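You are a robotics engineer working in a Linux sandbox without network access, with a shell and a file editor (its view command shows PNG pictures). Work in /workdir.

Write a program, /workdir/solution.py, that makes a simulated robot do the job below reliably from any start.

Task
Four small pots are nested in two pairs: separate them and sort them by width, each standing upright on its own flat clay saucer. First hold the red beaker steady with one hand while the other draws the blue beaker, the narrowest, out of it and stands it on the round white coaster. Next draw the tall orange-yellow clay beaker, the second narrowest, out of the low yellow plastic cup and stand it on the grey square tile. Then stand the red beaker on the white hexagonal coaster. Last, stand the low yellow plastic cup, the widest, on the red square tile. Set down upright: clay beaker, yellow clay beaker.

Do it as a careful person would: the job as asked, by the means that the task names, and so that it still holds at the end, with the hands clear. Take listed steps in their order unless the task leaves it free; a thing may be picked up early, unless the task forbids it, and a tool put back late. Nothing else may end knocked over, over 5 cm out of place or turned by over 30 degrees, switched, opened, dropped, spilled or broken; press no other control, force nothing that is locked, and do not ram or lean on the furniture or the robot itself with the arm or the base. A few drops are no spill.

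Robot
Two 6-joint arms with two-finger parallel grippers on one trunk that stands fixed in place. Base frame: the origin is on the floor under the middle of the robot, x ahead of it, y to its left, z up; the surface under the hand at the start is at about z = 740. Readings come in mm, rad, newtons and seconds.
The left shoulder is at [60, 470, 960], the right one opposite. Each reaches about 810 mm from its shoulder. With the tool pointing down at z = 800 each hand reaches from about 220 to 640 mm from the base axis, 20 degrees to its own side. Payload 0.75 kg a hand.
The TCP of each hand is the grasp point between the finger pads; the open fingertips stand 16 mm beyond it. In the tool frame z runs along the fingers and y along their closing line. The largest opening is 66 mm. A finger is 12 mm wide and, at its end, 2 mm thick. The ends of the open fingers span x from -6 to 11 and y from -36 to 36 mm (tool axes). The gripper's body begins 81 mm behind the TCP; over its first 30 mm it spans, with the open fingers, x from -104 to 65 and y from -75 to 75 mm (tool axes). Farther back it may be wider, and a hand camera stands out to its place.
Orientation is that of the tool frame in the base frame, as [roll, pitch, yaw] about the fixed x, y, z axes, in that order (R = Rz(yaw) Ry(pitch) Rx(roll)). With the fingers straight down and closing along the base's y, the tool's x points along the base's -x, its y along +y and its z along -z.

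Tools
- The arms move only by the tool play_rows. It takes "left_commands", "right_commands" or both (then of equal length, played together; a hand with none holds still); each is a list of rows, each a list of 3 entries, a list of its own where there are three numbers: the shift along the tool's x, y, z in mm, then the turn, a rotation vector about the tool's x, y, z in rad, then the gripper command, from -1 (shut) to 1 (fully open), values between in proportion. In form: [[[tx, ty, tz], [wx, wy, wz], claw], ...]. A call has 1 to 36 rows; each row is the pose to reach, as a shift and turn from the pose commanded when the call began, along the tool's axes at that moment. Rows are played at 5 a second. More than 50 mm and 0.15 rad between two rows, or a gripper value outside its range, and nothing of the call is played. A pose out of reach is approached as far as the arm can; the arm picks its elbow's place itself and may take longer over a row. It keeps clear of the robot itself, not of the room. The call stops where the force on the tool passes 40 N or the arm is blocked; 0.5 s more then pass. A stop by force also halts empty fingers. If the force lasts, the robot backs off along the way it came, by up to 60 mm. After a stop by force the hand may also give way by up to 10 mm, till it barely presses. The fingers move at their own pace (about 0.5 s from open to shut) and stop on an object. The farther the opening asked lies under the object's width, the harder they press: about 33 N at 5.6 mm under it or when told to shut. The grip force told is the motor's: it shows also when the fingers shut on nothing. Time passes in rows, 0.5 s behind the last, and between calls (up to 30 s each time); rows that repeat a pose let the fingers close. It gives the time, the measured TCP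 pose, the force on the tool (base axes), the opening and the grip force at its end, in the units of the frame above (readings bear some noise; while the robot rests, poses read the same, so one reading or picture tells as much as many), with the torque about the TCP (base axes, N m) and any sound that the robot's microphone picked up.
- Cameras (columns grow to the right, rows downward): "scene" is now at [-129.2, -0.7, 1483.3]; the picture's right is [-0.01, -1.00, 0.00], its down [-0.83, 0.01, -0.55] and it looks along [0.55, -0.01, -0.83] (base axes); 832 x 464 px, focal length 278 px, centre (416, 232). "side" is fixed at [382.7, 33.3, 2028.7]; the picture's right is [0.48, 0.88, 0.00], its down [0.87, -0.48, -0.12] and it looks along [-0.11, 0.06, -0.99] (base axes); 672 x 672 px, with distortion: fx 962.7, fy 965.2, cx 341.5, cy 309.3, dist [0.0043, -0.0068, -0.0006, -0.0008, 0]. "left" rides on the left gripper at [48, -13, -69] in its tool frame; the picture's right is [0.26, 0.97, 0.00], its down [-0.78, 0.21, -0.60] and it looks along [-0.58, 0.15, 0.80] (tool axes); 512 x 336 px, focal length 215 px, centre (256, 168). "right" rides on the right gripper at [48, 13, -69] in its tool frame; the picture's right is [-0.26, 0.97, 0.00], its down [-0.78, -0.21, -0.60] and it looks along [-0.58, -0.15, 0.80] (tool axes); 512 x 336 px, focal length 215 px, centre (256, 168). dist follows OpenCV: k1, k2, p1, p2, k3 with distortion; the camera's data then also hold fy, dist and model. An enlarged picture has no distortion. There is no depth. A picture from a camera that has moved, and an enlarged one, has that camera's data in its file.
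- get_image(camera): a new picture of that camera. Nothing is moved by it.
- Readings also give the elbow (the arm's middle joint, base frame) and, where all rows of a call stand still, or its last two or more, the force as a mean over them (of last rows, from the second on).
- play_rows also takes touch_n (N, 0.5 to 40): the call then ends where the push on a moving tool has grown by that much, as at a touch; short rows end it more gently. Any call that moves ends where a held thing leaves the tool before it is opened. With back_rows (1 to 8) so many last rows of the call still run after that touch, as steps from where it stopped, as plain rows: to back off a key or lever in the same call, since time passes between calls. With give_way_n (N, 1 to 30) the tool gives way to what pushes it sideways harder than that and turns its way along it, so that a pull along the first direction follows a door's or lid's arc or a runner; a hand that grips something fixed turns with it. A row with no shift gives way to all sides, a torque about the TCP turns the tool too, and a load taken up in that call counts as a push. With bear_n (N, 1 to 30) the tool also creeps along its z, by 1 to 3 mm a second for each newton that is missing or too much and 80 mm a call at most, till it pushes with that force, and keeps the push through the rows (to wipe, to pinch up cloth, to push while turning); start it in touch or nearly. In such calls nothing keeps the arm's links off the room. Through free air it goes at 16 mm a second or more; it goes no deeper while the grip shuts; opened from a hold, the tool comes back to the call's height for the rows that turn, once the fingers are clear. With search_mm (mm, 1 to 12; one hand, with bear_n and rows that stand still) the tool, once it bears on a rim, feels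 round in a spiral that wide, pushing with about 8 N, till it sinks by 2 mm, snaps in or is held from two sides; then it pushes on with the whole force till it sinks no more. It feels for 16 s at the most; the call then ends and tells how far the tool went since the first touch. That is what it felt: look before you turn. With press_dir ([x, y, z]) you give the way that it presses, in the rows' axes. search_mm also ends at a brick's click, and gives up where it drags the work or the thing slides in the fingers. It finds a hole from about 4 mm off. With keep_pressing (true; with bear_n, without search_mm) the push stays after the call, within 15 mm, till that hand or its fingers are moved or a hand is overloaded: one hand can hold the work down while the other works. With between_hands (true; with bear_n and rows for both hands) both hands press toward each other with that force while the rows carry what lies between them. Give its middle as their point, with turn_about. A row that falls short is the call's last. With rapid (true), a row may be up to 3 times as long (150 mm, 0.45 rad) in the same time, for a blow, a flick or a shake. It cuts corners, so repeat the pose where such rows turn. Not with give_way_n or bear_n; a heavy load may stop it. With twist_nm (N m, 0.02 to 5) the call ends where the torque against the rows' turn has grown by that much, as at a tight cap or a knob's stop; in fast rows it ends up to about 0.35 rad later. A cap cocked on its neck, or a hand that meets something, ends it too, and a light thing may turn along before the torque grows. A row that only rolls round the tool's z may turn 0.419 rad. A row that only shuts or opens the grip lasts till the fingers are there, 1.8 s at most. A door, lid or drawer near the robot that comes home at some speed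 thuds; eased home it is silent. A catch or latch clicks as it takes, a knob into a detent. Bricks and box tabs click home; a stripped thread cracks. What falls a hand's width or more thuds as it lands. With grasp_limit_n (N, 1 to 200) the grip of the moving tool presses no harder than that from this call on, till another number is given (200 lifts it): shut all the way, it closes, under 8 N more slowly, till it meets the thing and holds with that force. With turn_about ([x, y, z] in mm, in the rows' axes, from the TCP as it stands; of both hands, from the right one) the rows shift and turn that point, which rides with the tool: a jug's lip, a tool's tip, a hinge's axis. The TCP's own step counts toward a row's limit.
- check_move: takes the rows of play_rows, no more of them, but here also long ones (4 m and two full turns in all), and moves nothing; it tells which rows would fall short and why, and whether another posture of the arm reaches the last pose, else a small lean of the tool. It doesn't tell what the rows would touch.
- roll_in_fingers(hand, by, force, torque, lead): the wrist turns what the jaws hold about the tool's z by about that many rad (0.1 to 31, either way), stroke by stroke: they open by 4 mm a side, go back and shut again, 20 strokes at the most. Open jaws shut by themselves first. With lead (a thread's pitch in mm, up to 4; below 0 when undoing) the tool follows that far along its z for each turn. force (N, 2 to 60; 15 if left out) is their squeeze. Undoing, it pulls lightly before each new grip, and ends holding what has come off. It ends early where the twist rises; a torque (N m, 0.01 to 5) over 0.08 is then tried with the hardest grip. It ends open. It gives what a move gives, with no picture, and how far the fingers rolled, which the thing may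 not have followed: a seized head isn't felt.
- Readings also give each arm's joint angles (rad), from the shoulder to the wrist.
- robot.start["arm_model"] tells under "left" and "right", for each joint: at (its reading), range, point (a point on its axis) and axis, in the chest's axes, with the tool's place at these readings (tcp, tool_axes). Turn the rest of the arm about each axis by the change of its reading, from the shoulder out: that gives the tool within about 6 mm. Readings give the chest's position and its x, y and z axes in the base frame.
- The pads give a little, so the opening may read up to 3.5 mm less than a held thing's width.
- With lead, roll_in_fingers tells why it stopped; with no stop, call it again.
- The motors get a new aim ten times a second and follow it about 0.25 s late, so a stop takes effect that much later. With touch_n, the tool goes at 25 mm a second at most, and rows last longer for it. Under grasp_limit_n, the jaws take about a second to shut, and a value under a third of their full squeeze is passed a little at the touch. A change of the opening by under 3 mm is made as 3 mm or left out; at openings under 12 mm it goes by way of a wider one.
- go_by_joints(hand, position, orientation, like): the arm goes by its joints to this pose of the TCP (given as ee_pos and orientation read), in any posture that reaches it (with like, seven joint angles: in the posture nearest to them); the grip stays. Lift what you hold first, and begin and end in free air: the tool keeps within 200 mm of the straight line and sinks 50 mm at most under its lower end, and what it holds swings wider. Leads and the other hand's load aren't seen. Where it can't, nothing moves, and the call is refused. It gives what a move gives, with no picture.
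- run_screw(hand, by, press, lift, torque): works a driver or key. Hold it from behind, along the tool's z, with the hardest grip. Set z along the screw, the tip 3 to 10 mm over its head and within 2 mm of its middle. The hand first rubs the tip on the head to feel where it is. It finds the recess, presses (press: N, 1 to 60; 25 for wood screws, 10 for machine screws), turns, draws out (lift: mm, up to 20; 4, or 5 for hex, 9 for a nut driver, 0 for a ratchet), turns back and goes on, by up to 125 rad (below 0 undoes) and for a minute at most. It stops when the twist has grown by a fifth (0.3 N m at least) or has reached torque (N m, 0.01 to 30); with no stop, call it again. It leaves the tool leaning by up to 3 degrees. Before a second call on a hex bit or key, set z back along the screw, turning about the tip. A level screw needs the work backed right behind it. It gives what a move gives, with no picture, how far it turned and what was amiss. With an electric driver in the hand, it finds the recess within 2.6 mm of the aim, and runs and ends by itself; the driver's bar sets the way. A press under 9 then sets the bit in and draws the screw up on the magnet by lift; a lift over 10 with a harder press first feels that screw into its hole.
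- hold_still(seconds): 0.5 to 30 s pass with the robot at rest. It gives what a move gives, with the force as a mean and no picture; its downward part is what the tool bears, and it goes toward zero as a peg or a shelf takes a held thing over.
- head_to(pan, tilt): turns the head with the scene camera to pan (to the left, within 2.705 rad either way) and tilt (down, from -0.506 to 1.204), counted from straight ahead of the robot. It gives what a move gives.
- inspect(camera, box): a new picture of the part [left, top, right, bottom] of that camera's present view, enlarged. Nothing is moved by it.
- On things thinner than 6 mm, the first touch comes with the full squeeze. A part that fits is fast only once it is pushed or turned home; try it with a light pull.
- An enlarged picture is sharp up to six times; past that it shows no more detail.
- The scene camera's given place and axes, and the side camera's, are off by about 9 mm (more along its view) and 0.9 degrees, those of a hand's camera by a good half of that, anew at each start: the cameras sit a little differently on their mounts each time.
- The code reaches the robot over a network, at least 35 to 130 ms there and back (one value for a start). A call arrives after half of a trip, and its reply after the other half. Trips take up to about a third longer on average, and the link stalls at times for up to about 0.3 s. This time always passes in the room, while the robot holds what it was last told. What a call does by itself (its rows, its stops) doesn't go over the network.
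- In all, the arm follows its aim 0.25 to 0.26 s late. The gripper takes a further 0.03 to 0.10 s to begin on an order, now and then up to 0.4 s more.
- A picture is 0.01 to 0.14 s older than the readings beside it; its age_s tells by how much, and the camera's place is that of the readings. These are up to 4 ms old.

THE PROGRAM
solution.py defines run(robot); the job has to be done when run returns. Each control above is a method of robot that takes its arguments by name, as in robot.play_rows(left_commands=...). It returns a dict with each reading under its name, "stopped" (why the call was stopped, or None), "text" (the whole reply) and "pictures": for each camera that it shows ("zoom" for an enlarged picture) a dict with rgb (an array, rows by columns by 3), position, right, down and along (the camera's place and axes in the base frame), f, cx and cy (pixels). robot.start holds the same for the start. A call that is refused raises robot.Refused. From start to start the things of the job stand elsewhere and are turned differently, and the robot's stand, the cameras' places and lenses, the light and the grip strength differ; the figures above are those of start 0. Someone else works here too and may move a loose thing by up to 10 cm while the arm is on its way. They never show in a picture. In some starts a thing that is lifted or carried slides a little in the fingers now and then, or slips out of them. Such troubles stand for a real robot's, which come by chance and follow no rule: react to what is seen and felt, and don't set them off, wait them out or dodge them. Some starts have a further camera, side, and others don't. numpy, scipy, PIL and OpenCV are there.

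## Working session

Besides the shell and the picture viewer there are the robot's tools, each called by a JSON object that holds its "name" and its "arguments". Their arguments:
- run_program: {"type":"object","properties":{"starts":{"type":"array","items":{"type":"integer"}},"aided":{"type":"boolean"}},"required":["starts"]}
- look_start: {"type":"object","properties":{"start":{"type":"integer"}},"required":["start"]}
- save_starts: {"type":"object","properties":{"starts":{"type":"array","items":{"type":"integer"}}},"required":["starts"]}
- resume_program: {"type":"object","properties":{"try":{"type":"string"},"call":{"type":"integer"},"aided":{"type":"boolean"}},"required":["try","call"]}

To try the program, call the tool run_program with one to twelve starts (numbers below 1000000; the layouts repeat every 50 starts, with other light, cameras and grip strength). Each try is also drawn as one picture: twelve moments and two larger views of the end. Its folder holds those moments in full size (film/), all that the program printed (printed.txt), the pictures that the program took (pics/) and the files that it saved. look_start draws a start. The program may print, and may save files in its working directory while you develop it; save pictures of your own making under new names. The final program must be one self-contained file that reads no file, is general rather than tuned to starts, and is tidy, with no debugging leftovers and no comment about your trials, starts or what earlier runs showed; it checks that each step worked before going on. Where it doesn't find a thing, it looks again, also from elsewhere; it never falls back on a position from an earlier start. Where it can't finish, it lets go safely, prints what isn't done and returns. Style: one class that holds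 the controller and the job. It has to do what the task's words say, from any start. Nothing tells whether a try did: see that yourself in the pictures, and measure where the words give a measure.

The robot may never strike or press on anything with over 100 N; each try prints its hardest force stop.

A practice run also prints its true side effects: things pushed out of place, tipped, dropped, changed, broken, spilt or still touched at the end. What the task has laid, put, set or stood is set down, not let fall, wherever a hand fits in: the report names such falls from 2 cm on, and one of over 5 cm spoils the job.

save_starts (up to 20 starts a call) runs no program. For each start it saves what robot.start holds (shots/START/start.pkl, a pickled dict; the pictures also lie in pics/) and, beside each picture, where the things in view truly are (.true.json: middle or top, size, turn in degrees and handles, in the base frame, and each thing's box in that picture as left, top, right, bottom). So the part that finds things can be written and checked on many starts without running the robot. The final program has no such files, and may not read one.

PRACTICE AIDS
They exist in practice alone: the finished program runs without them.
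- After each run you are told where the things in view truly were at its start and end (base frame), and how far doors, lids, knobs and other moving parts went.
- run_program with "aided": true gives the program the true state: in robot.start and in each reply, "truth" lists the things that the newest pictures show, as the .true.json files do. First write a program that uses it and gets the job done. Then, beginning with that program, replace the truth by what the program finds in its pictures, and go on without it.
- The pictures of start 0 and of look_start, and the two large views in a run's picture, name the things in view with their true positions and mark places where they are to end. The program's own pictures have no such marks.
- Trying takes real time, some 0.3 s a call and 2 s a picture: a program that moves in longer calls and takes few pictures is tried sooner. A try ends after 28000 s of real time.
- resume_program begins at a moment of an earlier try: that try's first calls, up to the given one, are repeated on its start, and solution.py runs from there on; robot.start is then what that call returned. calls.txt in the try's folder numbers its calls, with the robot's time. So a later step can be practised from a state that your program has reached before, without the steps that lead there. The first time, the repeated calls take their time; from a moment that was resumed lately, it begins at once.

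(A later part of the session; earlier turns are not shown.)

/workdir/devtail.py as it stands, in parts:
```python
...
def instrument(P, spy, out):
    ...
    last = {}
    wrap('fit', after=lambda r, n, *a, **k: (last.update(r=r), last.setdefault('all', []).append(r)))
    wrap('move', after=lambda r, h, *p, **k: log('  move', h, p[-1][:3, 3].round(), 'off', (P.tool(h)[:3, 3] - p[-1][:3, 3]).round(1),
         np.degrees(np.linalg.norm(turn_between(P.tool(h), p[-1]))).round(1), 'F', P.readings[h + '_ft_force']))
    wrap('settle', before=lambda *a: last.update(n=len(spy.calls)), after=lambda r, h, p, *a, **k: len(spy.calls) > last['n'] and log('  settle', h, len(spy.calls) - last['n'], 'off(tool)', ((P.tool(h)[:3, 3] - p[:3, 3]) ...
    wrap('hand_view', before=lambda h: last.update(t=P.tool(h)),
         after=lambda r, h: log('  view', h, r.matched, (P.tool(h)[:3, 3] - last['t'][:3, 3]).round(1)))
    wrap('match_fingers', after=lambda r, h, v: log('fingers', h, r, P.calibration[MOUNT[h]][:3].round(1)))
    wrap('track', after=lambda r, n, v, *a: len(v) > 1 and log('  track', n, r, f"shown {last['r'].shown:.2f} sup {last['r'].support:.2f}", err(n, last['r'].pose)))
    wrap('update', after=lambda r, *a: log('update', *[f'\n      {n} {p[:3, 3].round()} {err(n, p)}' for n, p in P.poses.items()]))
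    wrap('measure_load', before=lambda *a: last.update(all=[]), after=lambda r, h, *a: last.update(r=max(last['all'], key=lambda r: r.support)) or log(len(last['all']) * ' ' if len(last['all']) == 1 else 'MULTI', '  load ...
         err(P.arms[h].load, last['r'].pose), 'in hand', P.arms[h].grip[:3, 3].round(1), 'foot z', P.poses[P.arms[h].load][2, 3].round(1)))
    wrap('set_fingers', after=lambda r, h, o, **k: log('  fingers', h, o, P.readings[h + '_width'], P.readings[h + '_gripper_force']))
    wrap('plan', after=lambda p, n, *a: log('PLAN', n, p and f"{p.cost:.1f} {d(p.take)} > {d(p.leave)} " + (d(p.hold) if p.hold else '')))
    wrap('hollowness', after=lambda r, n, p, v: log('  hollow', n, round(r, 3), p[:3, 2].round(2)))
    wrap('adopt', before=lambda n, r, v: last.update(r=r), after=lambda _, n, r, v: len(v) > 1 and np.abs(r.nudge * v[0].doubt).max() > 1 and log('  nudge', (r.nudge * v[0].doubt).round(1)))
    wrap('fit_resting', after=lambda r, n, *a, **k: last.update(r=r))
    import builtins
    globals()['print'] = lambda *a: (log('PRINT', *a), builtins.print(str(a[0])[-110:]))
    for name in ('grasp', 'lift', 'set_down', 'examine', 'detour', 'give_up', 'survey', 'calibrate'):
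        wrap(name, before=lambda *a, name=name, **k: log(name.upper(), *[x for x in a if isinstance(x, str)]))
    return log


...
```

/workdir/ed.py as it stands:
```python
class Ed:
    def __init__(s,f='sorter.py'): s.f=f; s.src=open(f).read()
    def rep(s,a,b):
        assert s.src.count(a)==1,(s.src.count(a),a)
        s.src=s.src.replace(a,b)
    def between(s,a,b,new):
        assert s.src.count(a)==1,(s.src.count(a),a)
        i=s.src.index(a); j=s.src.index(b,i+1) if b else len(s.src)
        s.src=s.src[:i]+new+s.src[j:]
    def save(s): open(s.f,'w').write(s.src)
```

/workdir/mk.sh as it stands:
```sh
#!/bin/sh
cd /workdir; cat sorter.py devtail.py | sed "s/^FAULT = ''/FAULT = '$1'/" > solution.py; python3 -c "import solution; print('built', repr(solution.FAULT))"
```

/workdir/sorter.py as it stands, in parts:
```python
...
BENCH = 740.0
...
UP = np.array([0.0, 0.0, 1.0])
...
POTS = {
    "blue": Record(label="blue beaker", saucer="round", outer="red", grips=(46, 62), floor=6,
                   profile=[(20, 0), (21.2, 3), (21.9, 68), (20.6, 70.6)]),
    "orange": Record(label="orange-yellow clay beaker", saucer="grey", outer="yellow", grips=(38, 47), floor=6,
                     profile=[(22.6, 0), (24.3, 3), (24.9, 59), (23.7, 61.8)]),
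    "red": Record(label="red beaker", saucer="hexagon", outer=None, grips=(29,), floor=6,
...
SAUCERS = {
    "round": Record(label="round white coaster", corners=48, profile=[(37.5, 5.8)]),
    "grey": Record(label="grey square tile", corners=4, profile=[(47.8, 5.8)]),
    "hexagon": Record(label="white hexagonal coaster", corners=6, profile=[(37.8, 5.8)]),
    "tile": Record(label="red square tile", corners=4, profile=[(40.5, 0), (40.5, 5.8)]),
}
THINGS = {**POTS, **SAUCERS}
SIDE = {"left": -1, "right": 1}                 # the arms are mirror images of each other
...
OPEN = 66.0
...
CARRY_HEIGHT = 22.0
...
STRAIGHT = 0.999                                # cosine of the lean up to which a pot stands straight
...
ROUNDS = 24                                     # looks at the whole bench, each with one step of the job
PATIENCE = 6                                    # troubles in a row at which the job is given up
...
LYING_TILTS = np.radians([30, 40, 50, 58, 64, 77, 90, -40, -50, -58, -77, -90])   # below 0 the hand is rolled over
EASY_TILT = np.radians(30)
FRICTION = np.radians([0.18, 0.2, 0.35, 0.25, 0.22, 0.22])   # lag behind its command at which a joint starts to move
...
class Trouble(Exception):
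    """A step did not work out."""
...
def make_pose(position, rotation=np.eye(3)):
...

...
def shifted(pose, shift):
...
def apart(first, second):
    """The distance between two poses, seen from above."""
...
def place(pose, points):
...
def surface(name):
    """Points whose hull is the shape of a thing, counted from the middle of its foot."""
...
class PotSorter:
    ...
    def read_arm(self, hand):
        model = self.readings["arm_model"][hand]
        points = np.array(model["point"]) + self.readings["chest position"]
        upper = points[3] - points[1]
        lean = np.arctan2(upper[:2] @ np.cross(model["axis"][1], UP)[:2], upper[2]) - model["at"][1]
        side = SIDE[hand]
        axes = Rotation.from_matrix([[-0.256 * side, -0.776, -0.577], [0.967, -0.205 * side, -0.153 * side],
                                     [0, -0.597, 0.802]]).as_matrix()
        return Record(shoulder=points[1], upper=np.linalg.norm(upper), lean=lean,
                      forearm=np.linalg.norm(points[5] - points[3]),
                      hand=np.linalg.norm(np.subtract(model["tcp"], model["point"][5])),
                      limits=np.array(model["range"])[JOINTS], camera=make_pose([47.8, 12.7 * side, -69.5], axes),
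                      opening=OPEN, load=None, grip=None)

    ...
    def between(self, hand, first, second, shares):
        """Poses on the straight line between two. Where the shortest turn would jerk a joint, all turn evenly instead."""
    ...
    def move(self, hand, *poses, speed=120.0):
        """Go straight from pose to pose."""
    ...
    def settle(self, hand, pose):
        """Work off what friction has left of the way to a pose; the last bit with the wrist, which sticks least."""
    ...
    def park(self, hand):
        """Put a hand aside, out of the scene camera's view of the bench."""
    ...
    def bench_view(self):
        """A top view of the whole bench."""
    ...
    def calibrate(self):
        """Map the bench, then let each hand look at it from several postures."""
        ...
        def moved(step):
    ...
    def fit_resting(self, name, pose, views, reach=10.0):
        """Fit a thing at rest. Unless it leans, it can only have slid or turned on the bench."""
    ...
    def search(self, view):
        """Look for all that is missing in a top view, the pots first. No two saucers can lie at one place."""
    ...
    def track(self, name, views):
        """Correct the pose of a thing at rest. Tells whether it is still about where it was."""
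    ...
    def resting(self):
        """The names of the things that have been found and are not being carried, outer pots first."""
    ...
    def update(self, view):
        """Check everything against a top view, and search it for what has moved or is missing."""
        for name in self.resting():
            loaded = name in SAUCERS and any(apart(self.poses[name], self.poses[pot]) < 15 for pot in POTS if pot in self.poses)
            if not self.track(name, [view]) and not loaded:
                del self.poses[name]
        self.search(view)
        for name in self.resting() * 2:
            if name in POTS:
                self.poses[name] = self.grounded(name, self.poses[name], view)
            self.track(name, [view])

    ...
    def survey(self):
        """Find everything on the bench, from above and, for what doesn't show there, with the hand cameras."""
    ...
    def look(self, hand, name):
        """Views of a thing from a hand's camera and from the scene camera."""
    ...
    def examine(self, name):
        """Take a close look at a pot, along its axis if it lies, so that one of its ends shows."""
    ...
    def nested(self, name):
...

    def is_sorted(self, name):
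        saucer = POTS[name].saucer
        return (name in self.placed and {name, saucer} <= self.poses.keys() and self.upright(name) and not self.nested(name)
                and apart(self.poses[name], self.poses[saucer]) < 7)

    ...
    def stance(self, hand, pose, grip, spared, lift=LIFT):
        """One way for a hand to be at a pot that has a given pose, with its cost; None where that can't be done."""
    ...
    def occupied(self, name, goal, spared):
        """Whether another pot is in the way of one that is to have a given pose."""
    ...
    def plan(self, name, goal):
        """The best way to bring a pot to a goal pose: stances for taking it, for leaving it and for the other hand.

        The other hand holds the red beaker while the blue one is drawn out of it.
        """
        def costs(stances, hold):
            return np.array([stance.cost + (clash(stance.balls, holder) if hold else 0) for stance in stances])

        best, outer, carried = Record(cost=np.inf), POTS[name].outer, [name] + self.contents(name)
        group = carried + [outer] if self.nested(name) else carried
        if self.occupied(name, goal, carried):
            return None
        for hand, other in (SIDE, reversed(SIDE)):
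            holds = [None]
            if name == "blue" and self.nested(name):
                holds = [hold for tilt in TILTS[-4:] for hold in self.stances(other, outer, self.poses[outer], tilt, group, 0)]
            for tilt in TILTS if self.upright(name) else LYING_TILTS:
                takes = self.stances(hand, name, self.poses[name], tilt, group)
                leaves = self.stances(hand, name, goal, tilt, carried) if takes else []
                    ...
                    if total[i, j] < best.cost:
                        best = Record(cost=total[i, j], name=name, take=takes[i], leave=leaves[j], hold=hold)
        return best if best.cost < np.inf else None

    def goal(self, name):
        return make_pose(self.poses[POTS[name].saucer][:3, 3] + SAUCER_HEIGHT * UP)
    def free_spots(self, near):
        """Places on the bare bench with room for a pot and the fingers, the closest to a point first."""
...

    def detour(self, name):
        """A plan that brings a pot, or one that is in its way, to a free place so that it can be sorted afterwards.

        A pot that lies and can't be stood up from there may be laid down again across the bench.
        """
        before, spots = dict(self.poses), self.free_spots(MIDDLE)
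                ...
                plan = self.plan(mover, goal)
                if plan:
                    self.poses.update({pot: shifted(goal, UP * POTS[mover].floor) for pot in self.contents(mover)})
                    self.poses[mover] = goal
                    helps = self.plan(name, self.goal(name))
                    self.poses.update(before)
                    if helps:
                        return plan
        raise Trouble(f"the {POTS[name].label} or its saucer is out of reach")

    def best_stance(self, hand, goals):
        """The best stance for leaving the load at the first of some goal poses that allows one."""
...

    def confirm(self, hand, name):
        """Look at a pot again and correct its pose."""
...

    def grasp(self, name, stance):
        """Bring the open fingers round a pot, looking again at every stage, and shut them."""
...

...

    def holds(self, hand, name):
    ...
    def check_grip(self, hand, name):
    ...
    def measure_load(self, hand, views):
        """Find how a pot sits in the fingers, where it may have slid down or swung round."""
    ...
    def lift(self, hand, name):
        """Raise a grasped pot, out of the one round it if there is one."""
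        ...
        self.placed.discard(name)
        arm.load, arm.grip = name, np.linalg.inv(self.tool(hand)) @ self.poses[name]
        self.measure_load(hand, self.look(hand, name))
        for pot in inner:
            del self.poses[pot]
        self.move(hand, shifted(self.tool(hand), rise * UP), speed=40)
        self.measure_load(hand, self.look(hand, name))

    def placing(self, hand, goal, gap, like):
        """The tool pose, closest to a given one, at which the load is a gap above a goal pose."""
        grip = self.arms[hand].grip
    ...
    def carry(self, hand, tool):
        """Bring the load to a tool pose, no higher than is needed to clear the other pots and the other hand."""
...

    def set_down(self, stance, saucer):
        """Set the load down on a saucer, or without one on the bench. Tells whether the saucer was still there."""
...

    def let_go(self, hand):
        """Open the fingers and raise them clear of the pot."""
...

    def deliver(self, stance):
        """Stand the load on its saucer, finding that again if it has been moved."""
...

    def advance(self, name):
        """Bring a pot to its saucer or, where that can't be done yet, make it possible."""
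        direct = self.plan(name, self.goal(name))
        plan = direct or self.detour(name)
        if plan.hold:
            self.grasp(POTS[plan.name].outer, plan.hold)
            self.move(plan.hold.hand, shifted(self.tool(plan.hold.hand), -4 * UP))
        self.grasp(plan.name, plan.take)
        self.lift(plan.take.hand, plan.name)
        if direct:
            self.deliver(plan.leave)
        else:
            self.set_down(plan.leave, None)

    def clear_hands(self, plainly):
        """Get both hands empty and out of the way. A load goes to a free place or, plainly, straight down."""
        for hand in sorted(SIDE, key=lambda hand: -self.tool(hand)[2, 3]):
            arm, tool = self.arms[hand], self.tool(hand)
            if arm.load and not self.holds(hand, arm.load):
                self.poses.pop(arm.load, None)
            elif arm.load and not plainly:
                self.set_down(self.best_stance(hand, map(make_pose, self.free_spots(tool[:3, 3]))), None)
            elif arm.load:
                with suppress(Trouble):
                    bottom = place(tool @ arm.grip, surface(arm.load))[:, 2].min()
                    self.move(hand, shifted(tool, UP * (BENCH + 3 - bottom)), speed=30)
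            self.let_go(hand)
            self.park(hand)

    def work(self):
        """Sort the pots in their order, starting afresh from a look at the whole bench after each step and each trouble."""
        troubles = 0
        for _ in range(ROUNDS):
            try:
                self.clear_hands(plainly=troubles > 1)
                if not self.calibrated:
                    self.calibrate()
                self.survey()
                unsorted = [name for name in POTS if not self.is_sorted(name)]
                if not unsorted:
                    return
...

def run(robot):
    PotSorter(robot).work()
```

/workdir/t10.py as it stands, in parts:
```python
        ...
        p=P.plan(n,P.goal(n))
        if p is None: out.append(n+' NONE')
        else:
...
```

```bash
cd /workdir && cat > edit12.py <<'EOF'
from ed import Ed
e=Ed()
e.rep('''        if self.occupied(name, goal, carried):
            return None
''','''        if self.occupied(name, goal, carried):
            return best
''')
e.rep('''        return best if best.cost < np.inf else None

    def goal''','''        return best

    def goal''')
e.rep('''        The other hand holds the red beaker while the blue one is drawn out of it.
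''','''        The other hand holds the red beaker while the blue one is drawn out of it. With no way, the cost is infinite.
''')
e.rep('''    def detour(self, name):
        """A plan that brings a pot, or one that is in its way, to a free place so that it can be sorted afterwards.

        A pot that lies and can't be stood up from there may be laid down again across the bench.
''','''    def detour(self, name, limit):
        """A plan that brings a pot, or one that is in its way, to a free place so that it can be sorted afterwards.

        Both steps have to cost less than a limit. A pot that lies may also be laid down again, across the bench.
''')
e.rep('''                if plan:
''','''                if plan.cost < limit:
''')
e.rep('''                    helps = self.plan(name, self.goal(name))
                    self.poses.update(before)
                    if helps:
                        return plan
        raise Trouble(f"the {POTS[name].label} or its saucer is out of reach")
''','''                    afterwards = self.plan(name, self.goal(name))
                    self.poses.update(before)
                    if afterwards.cost < limit:
                        return plan
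        return None
''')
e.rep('''EASY_TILT =''','''RISKY = 26.0                                    # cost of a plan from which on a detour is sought
EASY_TILT =''')
e.rep('''    def is_sorted(self, name):''','''    def unsorted(self):
        return [name for name in POTS if not self.is_sorted(name)]

    def is_sorted(self, name):''')
e.between('    def confirm(self','    def grasp(','''    def watch(self, view):
        """Make sure that no pot that a view shows well has been moved."""
        for name in POTS.keys() & self.resting():
            result = self.fit_resting(name, self.poses[name], [view], 5.0)
            if result.shown > 0.5 and result.support < 0.25:
                self.lose(name)

    def lose(self, name):
        del self.poses[name]
        raise Trouble(f"the {THINGS[name].label} is no longer where it was")

    def confirm(self, hand, name):
        """Look at a pot again and correct its pose."""
        views = self.look(hand, name)
        for pot in [POTS[name].outer, name] if self.nested(name) else [name]:
            if not self.track(pot, views):
                self.lose(pot)
        self.watch(views[1])

''')
e.rep('''            del self.poses[name]
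            raise Trouble(f"the {POTS[name].label} is not where it seemed to be")
''','''            self.lose(name)
''')
e.rep('''        arm.load, arm.grip = name, np.linalg.inv(self.tool(hand)) @ self.poses[name]
''','''        arm.load, arm.grip, arm.rescues = name, np.linalg.inv(self.tool(hand)) @ self.poses[name], 0
''')
e.rep("opening=OPEN, load=None, grip=None)","opening=OPEN, load=None, grip=None, rescues=0)")
e.rep('''        self.move(hand, shifted(self.tool(hand), rise * UP), speed=40)
        self.measure_load(hand, self.look(hand, name))
''','''        self.move(hand, shifted(self.tool(hand), rise * UP), speed=40)
        views = self.look(hand, name)
        self.measure_load(hand, views)
        self.watch(views[1])
''')
e.between('    def set_down(self','    def let_go(','''    def set_down(self, stance):
        """Carry the load to a stance and lower it in stages, keeping it over the middle of its saucer if it goes there."""
        hand, name, goal = stance.hand, self.arms[stance.hand].load, stance.pose
        saucer = POTS[name].saucer
        on_saucer = saucer in self.poses and apart(goal, self.poses[saucer]) < 10
        self.carry(hand, self.placing(hand, goal, CARRY_HEIGHT, stance.tool))
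        for gap in (8, 4, -3):
            views = self.look(hand, name)
            self.measure_load(hand, views)
            if on_saucer and not self.track(saucer, views):
                self.move(hand, self.placing(hand, goal, CARRY_HEIGHT, self.tool(hand)), speed=40)
                self.lose(saucer)
            goal = self.goal(name) if on_saucer else goal
            tool = self.placing(hand, goal, gap, self.tool(hand))
            self.move(hand, tool, speed=30)
            if gap > 0:
                self.settle(hand, tool)
        self.check_grip(hand, name)
        self.poses[name] = goal
        self.placed.add(name)
        self.let_go(hand)

''')
e.between('    def deliver(self','def run(robot)','''    def advance(self, name):
        """Bring a pot to its saucer or, where that can't be done safely yet, make it possible."""
        plan = self.plan(name, self.goal(name))
        if plan.cost > RISKY:
            plan = self.detour(name, 0.75 * plan.cost) or plan
        if plan.cost == np.inf:
            raise Trouble(f"the {POTS[name].label} or its saucer is out of reach")
        if plan.hold:
            self.grasp(POTS[plan.name].outer, plan.hold)
            self.move(plan.hold.hand, shifted(self.tool(plan.hold.hand), -4 * UP))
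        self.grasp(plan.name, plan.take)
        self.lift(plan.take.hand, plan.name)
        self.set_down(plan.leave)

    def rescue(self, hand):
        """Set a load down after a trouble: on its saucer if it is its turn and that shows, else on a free place."""
        name = self.arms[hand].load
        self.arms[hand].rescues += 1
        self.bench = self.bench_view()
        self.search(self.bench)
        goals = [make_pose(spot) for spot in self.free_spots(self.tool(hand)[:3, 3])]
        if name == self.unsorted()[0] and POTS[name].saucer in self.poses:
            goals.insert(0, self.goal(name))
        self.set_down(self.best_stance(hand, goals))

    def clear_hands(self, giving_up=False):
        """Get both hands empty and out of the way. As a last resort, a load is lowered where it is."""
        for hand in sorted(SIDE, key=lambda hand: -self.tool(hand)[2, 3]):
            arm, tool = self.arms[hand], self.tool(hand)
            if arm.load and not self.holds(hand, arm.load):
                self.poses.pop(arm.load, None)
            elif arm.load and arm.rescues < 2 and not giving_up:
                self.rescue(hand)
            elif arm.load:
                with suppress(Trouble):
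                    bottom = place(tool @ arm.grip, surface(arm.load))[:, 2].min()
                    self.move(hand, shifted(tool, UP * (BENCH + 3 - bottom)), speed=30)
            self.let_go(hand)
            self.park(hand)

    def work(self):
        """Sort the pots in their order, starting afresh from a look at the whole bench after each step and each trouble."""
        troubles = 0
        for _ in range(ROUNDS):
            try:
                self.clear_hands()
                if not self.calibrated:
                    self.calibrate()
                self.survey()
                if not self.unsorted():
                    return
                name = self.unsorted()[0]
                if troubles > 1 or self.poses[name][2, 2] < STRAIGHT:
                    self.examine(name)
                self.advance(name)
                troubles = 0
            except (Trouble, self.robot.Refused) as trouble:
                print(trouble)
                troubles += 1
                if troubles == PATIENCE:
                    break
        with suppress(Trouble, self.robot.Refused):
            self.clear_hands(giving_up=True)
        for name in self.unsorted():
            print(f"Not done: the {POTS[name].label} is not on the {SAUCERS[POTS[name].saucer].label}.")


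''')
e.save()
d=Ed('devtail.py')
d.rep("'give_up', ","'rescue', ")
d.rep("p and f\"{p.cost:.1f}","p.cost < np.inf and f\"{p.cost:.1f}")
d.rep("lambda r, n, v, *a: len(v) > 1","lambda r, n, v, *a: len(v) > 1")
d.save()
s=open('t10.py').read().replace("if p is None","if p.cost==np.inf"); open('t10.py','w').write(s)
EOF
python3 edit12.py && ./mk.sh && python3 t10.py 0 40 | awk '{printf "%s:%s ", $1, $4} END {print ""}' && python3 t10.py 0 40 | grep -oE "\| [0-9.]+ " | sort -k2 -n | tail -3; python3 -m pyflakes sorter.py 2>&1 | head
```

```text
built ''
0:13.3 1:15.2 2:11.5 3:14.6 4:17.5 5:15.9 6:12.3 7:12.1 8:15.0 9:14.0 10:15.6 11:12.5 12:15.5 13:14.9 14:15.1 15:11.9 16:11.6 17:11.4 18:13.8 19:13.1 20:14.8 21:14.4 22:18.0 23:12.6 24:13.1 25:13.0 26:13.1 27:12.7 28:12.8 29:16.5 30:15.4 31:12.0 32:15.1 33:15.1 34:11.4 35:14.1 36:12.5 37:18.1 38:12.0 39:12.0 
| 7.0 
| 7.3 
| 7.5 
python3.13: No module named pyflakes
```

```bash
cd /workdir; ls; cat mk.sh; wc -l sorter.py devtail.py solution.py
```

```text
cases
devtail.py
ed.py
edit1.py
edit10.py
edit11.py
edit12.py
edit2.py
edit3.py
edit4.py
edit5.py
edit6.py
edit7.py
edit8.py
edit9.py
exp1.py
fit.py
geo.py
kin.py
lag.py
mk.sh
mont.py
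pics
reg.py
regs.pkl
replay.py
runs
scenecal.pkl
shots
solution.py
sorter.py
sorter_v0.py
sorter_v1.py
sorter_v2.py
start0
summ.py
t1.py
t10.py
t11.py
t12.py
t13.py
t14.py
t15.py
t16.py
t17.py
t18.py
t19.py
t2.py
t20.py
t21.py
t22.py
t23.py
t24.py
t3.py
t4.py
t5.py
t6.py
t7.py
t8.py
t9.py
tl.py
v
#!/bin/sh
cd /workdir; cat sorter.py devtail.py | sed "s/^FAULT = ''/FAULT = '$1'/" > solution.py; python3 -c "import solution; print('built', repr(solution.FAULT))"
  1296 sorter.py
   126 devtail.py
  1422 solution.py
  2844 total
```

```bash
cd /workdir; sed -n 1,420p sorter.py
```

```text
"""Take two nested pairs of pots apart and stand each pot on its own saucer.

The scene camera gives a top view of the bench. Matching the wood grain in the hand
cameras' pictures against it tells where the hands really are, which calibrates both arms
and all three cameras. Pots and saucers are located by fitting their outlines.
Lengths are in mm, angles in rad, and a pose is a 4 x 4 matrix.
"""
from contextlib import suppress
from itertools import product
from types import SimpleNamespace as Record

import cv2
import numpy as np
from scipy.ndimage import gaussian_filter1d
from scipy.spatial.transform import Rotation

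BENCH = 740.0
SAUCER_HEIGHT = 7.0
AREA = np.array([[170, -430], [690, 530]])      # x, y corners of the part of the bench that is mapped
WOOD = np.array([0.17, -0.28])                  # log(red / green), log(blue / green) of the bench
UP = np.array([0.0, 0.0, 1.0])

# profile: (radius, height) pairs; grips: height of the grasp above the foot, when free and when nested;
# floor: thickness of the bottom
POTS = {
    "blue": Record(label="blue beaker", saucer="round", outer="red", grips=(46, 62), floor=6,
                   profile=[(20, 0), (21.2, 3), (21.9, 68), (20.6, 70.6)]),
    "orange": Record(label="orange-yellow clay beaker", saucer="grey", outer="yellow", grips=(38, 47), floor=6,
                     profile=[(22.6, 0), (24.3, 3), (24.9, 59), (23.7, 61.8)]),
    "red": Record(label="red beaker", saucer="hexagon", outer=None, grips=(29,), floor=6,
                  profile=[(25.3, 0), (26, 3), (27.4, 49), (27.3, 51.5), (26, 53)]),
    "yellow": Record(label="yellow plastic cup", saucer="tile", outer=None, grips=(22,), floor=4,
                     profile=[(28.6, 0), (30.7, 32.5)]),
}
# profile: the edge that shows best, as (radius of the corners, height) pairs
SAUCERS = {
    "round": Record(label="round white coaster", corners=48, profile=[(37.5, 5.8)]),
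    "grey": Record(label="grey square tile", corners=4, profile=[(47.8, 5.8)]),
    "hexagon": Record(label="white hexagonal coaster", corners=6, profile=[(37.8, 5.8)]),
    "tile": Record(label="red square tile", corners=4, profile=[(40.5, 0), (40.5, 5.8)]),
}
THINGS = {**POTS, **SAUCERS}

SIDE = {"left": -1, "right": 1}                 # the arms are mirror images of each other
JOINTS = [0, 1, 3, 4, 5, 6]                     # the readings that belong to real joints
OPEN = 66.0
PAD = np.array([3.0, 0.0, 7.0])                 # middle of the finger pads, in the tool frame
TRAVEL_HEIGHT = BENCH + 160
CARRY_HEIGHT = 22.0
STANDOFF = 60.0
LIFT = 62.0
STRAIGHT = 0.999                                # cosine of the lean up to which a pot stands straight
LEANS = [([0.0], 1.0), ([np.pi / 2], 0.97), ([0.2, 0.55, 0.9, 1.25], 0.82)]   # standing, lying, leaning: how likely
ROUNDS = 24                                     # looks at the whole bench, each with one step of the job
PATIENCE = 6                                    # troubles in a row at which the job is given up
MIDDLE = np.array([340.0, 20.0, BENCH])         # where both hands reach well
STAND_FRONT, STAND_TOP = 175.0, 835.0           # the robot's own stand
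CLUTTER_TOP = BENCH + 100                       # the tools and wares at the back of the bench
HEADINGS = np.radians(np.arange(-180, 180, 10))
TILTS = np.radians([10, 20, 30, 40, 50, 58, 64])
LYING_TILTS = np.radians([30, 40, 50, 58, 64, 77, 90, -40, -50, -58, -77, -90])   # below 0 the hand is rolled over
RISKY = 26.0                                    # cost of a plan from which on a detour is sought
EASY_TILT = np.radians(30)
FRICTION = np.radians([0.18, 0.2, 0.35, 0.25, 0.22, 0.22])   # lag behind its command at which a joint starts to move
SHOULDER_LOAD = np.radians([0, 1.1, 0, 0, 0, 0])             # the shoulder's sag and further friction at full reach
PLAY = np.radians([0.08, 0.1, 0.12, 0.35, 0.4, 0.25])        # spread of what the readings miss
# x, y, z, radius of balls that cover the gripper, in the tool frame
GRIPPER = np.array(
    [[x, side * y, z, r] for side in (-1, 1)
     for x, y, z, r in ((3, 35, 11, 5), (2, 37, -8, 11), (0, 42, -32, 16), (0, 47, -60, 21))]
    + [[x, y, -99, 21] for x in (-16, 16) for y in (-56, -19, 19, 56)]
    + [[54, -12, -76, 14], [54, 12, -76, 14], [-90, 0, -116, 28], [-50, 0, -125, 25], [0, 0, -150, 38], [0, 0, -200, 45]],
    float)
FINGER_BALLS = 8

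# Parts of the calibration vector, and how uncertain it is at first.
SCENE = slice(0, 6)
OFFSET = {"left": slice(6, 12), "right": slice(12, 18)}
SLACK = {"left": slice(18, 24), "right": slice(24, 30)}
MOUNT = {"left": slice(30, 36), "right": slice(36, 42)}
SPREAD = np.r_[10, 10, 14, [0.012] * 3, np.radians([0.8, 0.7, 0.7, 2.5, 2.5, 2.5] * 2), PLAY, PLAY,
               ([5.0] * 3 + [0.005] * 3) * 2]


class Trouble(Exception):
    """A step did not work out."""


# ---------------------------------------------------------------- geometry

def unit(vector):
    return vector / np.linalg.norm(vector)


def make_pose(position, rotation=np.eye(3)):
    pose = np.eye(4)
    pose[:3, :3], pose[:3, 3] = rotation, position
    return pose


def turn(vector):
    return cv2.Rodrigues(np.asarray(vector, float))[0]


def about_y(angle):
    return turn([0, angle, 0])


def about_z(angle):
    return turn([0, 0, angle])


def turn_between(first, second):
    """Rotation vector, in base axes, from one pose to another."""
    return Rotation.from_matrix(second[:3, :3] @ first[:3, :3].T).as_rotvec()


def small_pose(step):
    return make_pose(step[:3], turn(step[3:]))


def shifted(pose, shift):
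    return make_pose(pose[:3, 3] + shift, pose[:3, :3])


def apart(first, second):
    """The distance between two poses, seen from above."""
    return np.linalg.norm(first[:2, 3] - second[:2, 3])


def raised(pose):
    return shifted(pose, UP * max(TRAVEL_HEIGHT - pose[2, 3], 0))


def spun(pose, like):
    """A pose, turned about its own z axis to be as like another as it can."""
    return make_pose(pose[:3, 3], Rotation.align_vectors([pose[:3, 2]], [like[:3, 2]])[0].as_matrix() @ like[:3, :3])


def place(pose, points):
    return np.asarray(points, float) @ pose[:3, :3].T + pose[:3, 3]


def blend(first, second, share):
    return make_pose(first[:3, 3] + share * (second[:3, 3] - first[:3, 3]),
                     turn(share * turn_between(first, second)) @ first[:3, :3])


def pointing(point, heading, tilt):
    """Tool pose with the pads at a point and the fingers leaning from straight down toward a heading."""
    rotation = about_z(heading) @ about_y(np.pi - tilt)
    return make_pose(point - rotation @ PAD, rotation)


def surface(name):
    """Points whose hull is the shape of a thing, counted from the middle of its foot."""
    angles = np.linspace(0, 2 * np.pi, getattr(THINGS[name], "corners", 48), endpoint=False)
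    return np.array([[r * np.cos(a), r * np.sin(a), z] for r, z in THINGS[name].profile for a in angles])


def radius(name):
    return max(r for r, _ in THINGS[name].profile)


def height(name):
    return THINGS[name].profile[-1][1]


def middle(name, pose):
    return place(pose, UP * height(name) / 2)


def leaning(direction, angle):
    """The rotation that leans a pot toward a direction, with its x axis pointing as far down as it can."""
    return about_z(direction) @ about_y(angle)


def distance_to_pot(name, pose, points):
    local = place(np.linalg.inv(pose), points)
    out = np.hypot(local[..., 0], local[..., 1]) - radius(name)
    over = np.abs(local[..., 2] - height(name) / 2) - height(name) / 2
    return np.hypot(np.maximum(out, 0), np.maximum(over, 0)) + np.minimum(np.maximum(out, over), 0)


def body(tool, opening=OPEN):
    """Balls (x, y, z, radius) that cover a gripper."""
    centres = GRIPPER[:, :3].copy()
    centres[:FINGER_BALLS, 1] -= np.sign(centres[:FINGER_BALLS, 1]) * (OPEN - opening) / 2
    return np.c_[place(tool, centres), GRIPPER[:, 3]]


def ball_gaps(first, second):
    return np.linalg.norm(first[:, None, :3] - second[:, :3], axis=2) - first[:, 3:] - second[:, 3]


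def risk(gaps):
    return np.sum((20 / gaps) ** 2) if np.min(gaps) > 4 else np.inf


def clash(first, second):
    """The risk that two grippers, given as balls, meet. The fingers are placed more exactly than the rest."""
    gaps = ball_gaps(first, second)
    fingers = (first[:, 3:] < 20) & (second[:, 3] < 20)
    return risk(np.array([gaps[fingers].min() * 1.5, gaps[~fingers].min() / 2]))


def robust_fit(residuals, start, mean, covariance, scale):
    """Gauss-Newton with a Gaussian prior; residuals far over `scale` count little. Gives value and covariance."""
    prior = np.linalg.inv(covariance)
    steps = np.diag(np.sqrt(np.diag(covariance)) * 1e-3)
    value = start.copy()
    for _ in range(4):
        errors = residuals(value)
        slopes = np.array([(residuals(value + step) - errors) / step.sum() for step in steps])
        weighted = slopes / (1 + (errors / scale) ** 2)
        information = prior + weighted @ slopes.T
        value -= np.linalg.solve(information, weighted @ errors + prior @ (value - mean))
    return value, np.linalg.inv(information)


# ---------------------------------------------------------------- pictures

def make_view(picture, pose=None):
    if pose is None:
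        axes = np.column_stack([picture["right"], picture["down"], picture["along"]])
        pose = make_pose(picture["position"], Rotation.from_matrix(axes).as_matrix())
    return Record(rgb=picture["rgb"], pose=pose, f=float(picture["f"]),
                  centre=np.array([picture["cx"], picture["cy"]]) - 0.5,
                  covered=np.zeros(picture["rgb"].shape[:2], bool), hand=None, doubt=0.0)


def seen_from(view, pose):
    return Record(**{**vars(view), "pose": pose})


def depth(view, points):
    return np.maximum((points - view.pose[:3, 3]) @ view.pose[:3, 2], 1.0)


def project(view, points):
    local = (points - view.pose[:3, 3]) @ view.pose[:3, :3]
    return view.centre + view.f * local[..., :2] / np.maximum(local[..., 2:], 1.0)


def on_level(view, pixels, z):
    """Where the rays of some pixels meet the level z."""
    rays = (pixels - view.centre) / view.f @ view.pose[:3, :2].T + view.pose[:3, 2]
    return view.pose[:3, 3] + rays * (z - view.pose[2, 3]) / rays[..., 2:]


def sample(image, pixels, outside=0):
    pixels = np.array(pixels, np.float32, ndmin=3)
    return cv2.remap(image.astype(np.float32), pixels[..., 0], pixels[..., 1], cv2.INTER_LINEAR,
                     borderValue=outside)


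def pixel_grid(shape):
    return np.dstack(np.meshgrid(np.arange(shape[1], dtype=float), np.arange(shape[0], dtype=float)))


def disc(size):
    return cv2.getStructuringElement(cv2.MORPH_ELLIPSE, (size, size))


def morph(mask, operation, size):
    return cv2.morphologyEx(mask.astype(np.uint8), operation, disc(size)) > 0


def top_view(views):
    """Join views taken from one point into one that looks straight down, at a pixel per mm of bench."""
    eye = views[0].pose[:3, 3]
    rows, columns = AREA[1] - AREA[0]
    top = Record(pose=make_pose(eye, [[0, 1, 0], [1, 0, 0], [0, 0, -1]]), f=eye[2] - BENCH,
                 centre=(eye[:2] - AREA[0])[::-1], hand=None, doubt=0.0)
    ground = on_level(top, pixel_grid((rows, columns)), BENCH)
    total, weight = np.zeros((rows, columns, 3), np.float32), np.zeros((rows, columns), np.float32)
    for view in views:
        pixels = project(view, ground)
        share = sample(cv2.distanceTransform(np.pad(~view.covered, 1).astype(np.uint8), cv2.DIST_L2, 3)[1:-1, 1:-1],
                       pixels)
        share = np.clip(share - 1, 0, 30) * (depth(view, ground) > 10)
        total += sample(view.rgb, pixels) * share[..., None]
        weight += share
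    top.rgb, top.covered = total / np.maximum(weight, 1e-6)[..., None], weight == 0
    return top


def log_tones(rgb):
    smooth = cv2.GaussianBlur(rgb.astype(np.float32), (0, 0), 0.7) + 8
    return np.log(np.dstack([smooth[..., 0] / smooth[..., 1], smooth[..., 2] / smooth[..., 1], smooth.mean(2)]))


def wood_tone(tones, colour):
    """Median tones of the pixels that have about the given colour and are not dark."""
    near = (np.abs(tones[..., :2] - colour) < [0.11, 0.2]).all(-1) & (tones[..., 2] > 4.1)
    return np.median(tones[near], 0) if near.sum() > 500 else np.array([*colour, 4.8])


def read_colours(view, colour, arms=False):
    """Add to a view: for each thing a signal that falls across its outline, the bare wood, and what is hidden.

    `colour` is that of the wood, and `arms` marks the pixels that may well show the robot.
    """
    tones = log_tones(view.rgb)
    red, blue, light = np.moveaxis(tones - [*colour, wood_tone(tones, colour)[2]], 2, 0).astype(np.float32)
    warm = (red + 0.1 * blue - 0.03) / 0.16
    signal = {"blue": (blue - red) / 1.1, "red": (red + 0.3 * blue) / 0.55,
              "orange": np.minimum(-blue / 0.6, 0.5 + warm), "yellow": np.minimum(-blue / 0.8, 0.5 - warm)}
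    signal = {name: np.clip(value, 0, 1) for name, value in signal.items()}
    view.paint = {name: value > 0.7 for name, value in signal.items()}
    painted = np.any(list(view.paint.values()), 0)
    white = (light + 1.5 * blue) / 0.6
    view.signal = {**signal, "tile": signal["red"], "round": white, "hexagon": white, "grey": light / 0.25}
    view.paint["tile"] = view.paint["red"]
    view.paint["round"] = view.paint["hexagon"] = (white > 0.35) & (blue > 0.08) & ~painted
    view.paint["grey"] = (np.abs(light) < 0.45) & (np.abs(blue - 0.07) < 0.11) & (red < 0.03)
    robot = (((light < -0.45) & (blue > 0.12)) | (light < np.where(arms, -0.35, -1.0))) & ~painted
    view.hidden = morph(morph(robot, cv2.MORPH_OPEN, 7) | view.covered, cv2.MORPH_DILATE, 5)
    wood = (np.abs(red) < 0.11) & (np.abs(blue) < 0.2) & (light > -0.75) & (light < 0.6)
    view.wood = morph(morph(wood, cv2.MORPH_CLOSE, 3) & ~view.hidden, cv2.MORPH_ERODE, 7)
    view.light = light
    return view


def grain(light, mask):
    """The fine pattern of the masked pixels, at even contrast."""
    mask = mask.astype(np.float32)

    def mean(image, sigma):
        return cv2.GaussianBlur(image * mask, (0, 0), sigma) / (cv2.GaussianBlur(mask, (0, 0), sigma) + 1e-4)

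    detail = mean(light, 1.0) - mean(light, 5.0)
    return detail * mask / np.sqrt(mean(detail ** 2, 12.0) + 2e-5)


def match_patches(pattern, mask, reference, half, reach):
    """Pixels of patches in a pattern, and where each fits the reference best, to a fraction of a pixel."""
    pairs = []
    for row, column in product(*(range(half, size - half, half) for size in mask.shape)):
        window = np.s_[row - half:row + half, column - half:column + half]
        if not mask[row, column] or mask[window].mean() < 0.7:
            continue
        top, left = max(row - half - reach, 0), max(column - half - reach, 0)
        scores = cv2.matchTemplate(reference[top:row + half + reach, left:column + half + reach], pattern[window],
                                   cv2.TM_CCORR) / ((pattern[window] ** 2).sum() + 1e-6)
        i, j = np.unravel_index(scores.argmax(), scores.shape)
        if scores[i, j] > 0.3 and 0 < i < scores.shape[0] - 1 and 0 < j < scores.shape[1] - 1:
            peak = [(a - c) / (2 * (a - 2 * b + c) - 1e-9) for a, b, c in (scores[i, j - 1:j + 2], scores[i - 1:i + 2, j])]
            pairs.append([column, row, left + half + j + peak[0], top + half + i + peak[1]])
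    pairs = np.array(pairs, float).reshape(-1, 4)
    return pairs[:, :2].copy(), pairs[:, 2:].copy()


def outline(view, points, count):
    """Evenly spaced points round the outline of a convex body, and their outward normals in the picture."""
    pixels = project(view, points)
    first = cv2.convexHull(pixels.astype(np.float32), returnPoints=False)[:, 0]
    second = np.roll(first, -1)
    edges = pixels[second] - pixels[first]
    lengths = np.linalg.norm(edges, axis=1) + 1e-9
    ends = np.cumsum(lengths)
    marks = (np.arange(count) + 0.5) * ends[-1] / count
    index = np.searchsorted(ends, marks)
    back = ((ends[index] - marks) / lengths[index])[:, None]
    normals = (edges / lengths[:, None])[index][:, ::-1] * [1, -1]
    return points[first[index]] * back + points[second[index]] * (1 - back), normals


def find_edges(signal, pixels, normals, scale, reach):
    """Where along each normal the signal falls most steeply (in mm, at `scale` pixels per mm), and by how much."""
    offsets = np.arange(-reach - 2, reach + 2.01, 0.25)
    profiles = sample(signal, pixels[:, None] + (normals * scale[:, None])[:, None] * offsets[:, None])
    falls = -gaussian_filter1d(profiles, 3, axis=1, order=1)[:, 8:-8] * 10
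    best = (falls * np.exp(-0.5 * (offsets[8:-8] / (1.2 * reach)) ** 2)).argmax(1)
    return offsets[8:-8][best], falls[np.arange(len(best)), best]


def finger_outline(side, width):
    """Corners of a finger's end as the hand camera sees it, from its back over the tip to its pad."""
    corners = np.array([[12.1, 10.1, -4.16], [8.55, 0.16, 15.84], [-1.9, 0.16, 15.84], [-12.05, 2.81, -14.16]])
    return (corners + [0, width / 2, 0]) * [1, side, 1]


class PotSorter:
    """Holds the robot, what is known of the bench, and the job."""

    def __init__(self, robot):
        self.robot = robot
        self.readings = robot.start
        self.arms = {hand: self.read_arm(hand) for hand in SIDE}
        self.calibration, self.covariance = np.zeros(len(SPREAD)), np.diag(SPREAD ** 2)
        self.calibrated = False
        self.wood = {camera: WOOD for camera in ("scene", *SIDE)}
        self.scene = None       # the scene camera's whole view, with its pose as read
        self.map = None         # top view of the bench that the hand pictures are matched against
        self.bench = None       # the newest top view
        self.poses = {}         # pose of the foot of each thing that has been found
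        self.placed = set()     # the pots that were last set down rather than dropped

    # ------------------------------------------------------------ the arms

    def read_arm(self, hand):
        model = self.readings["arm_model"][hand]
        points = np.array(model["point"]) + self.readings["chest position"]
        upper = points[3] - points[1]
        lean = np.arctan2(upper[:2] @ np.cross(model["axis"][1], UP)[:2], upper[2]) - model["at"][1]
        side = SIDE[hand]
        axes = Rotation.from_matrix([[-0.256 * side, -0.776, -0.577], [0.967, -0.205 * side, -0.153 * side],
                                     [0, -0.597, 0.802]]).as_matrix()
        return Record(shoulder=points[1], upper=np.linalg.norm(upper), lean=lean,
                      forearm=np.linalg.norm(points[5] - points[3]),
                      hand=np.linalg.norm(np.subtract(model["tcp"], model["point"][5])),
                      limits=np.array(model["range"])[JOINTS], camera=make_pose([47.8, 12.7 * side, -69.5], axes),
                      opening=OPEN, load=None, grip=None, rescues=0)

    def joints(self, hand):
        return np.array(self.readings[hand + "_joint angles"])[JOINTS]

    def bias(self, hand, calibration=None):
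        """What has to be added to the joint readings to get the true angles."""
```

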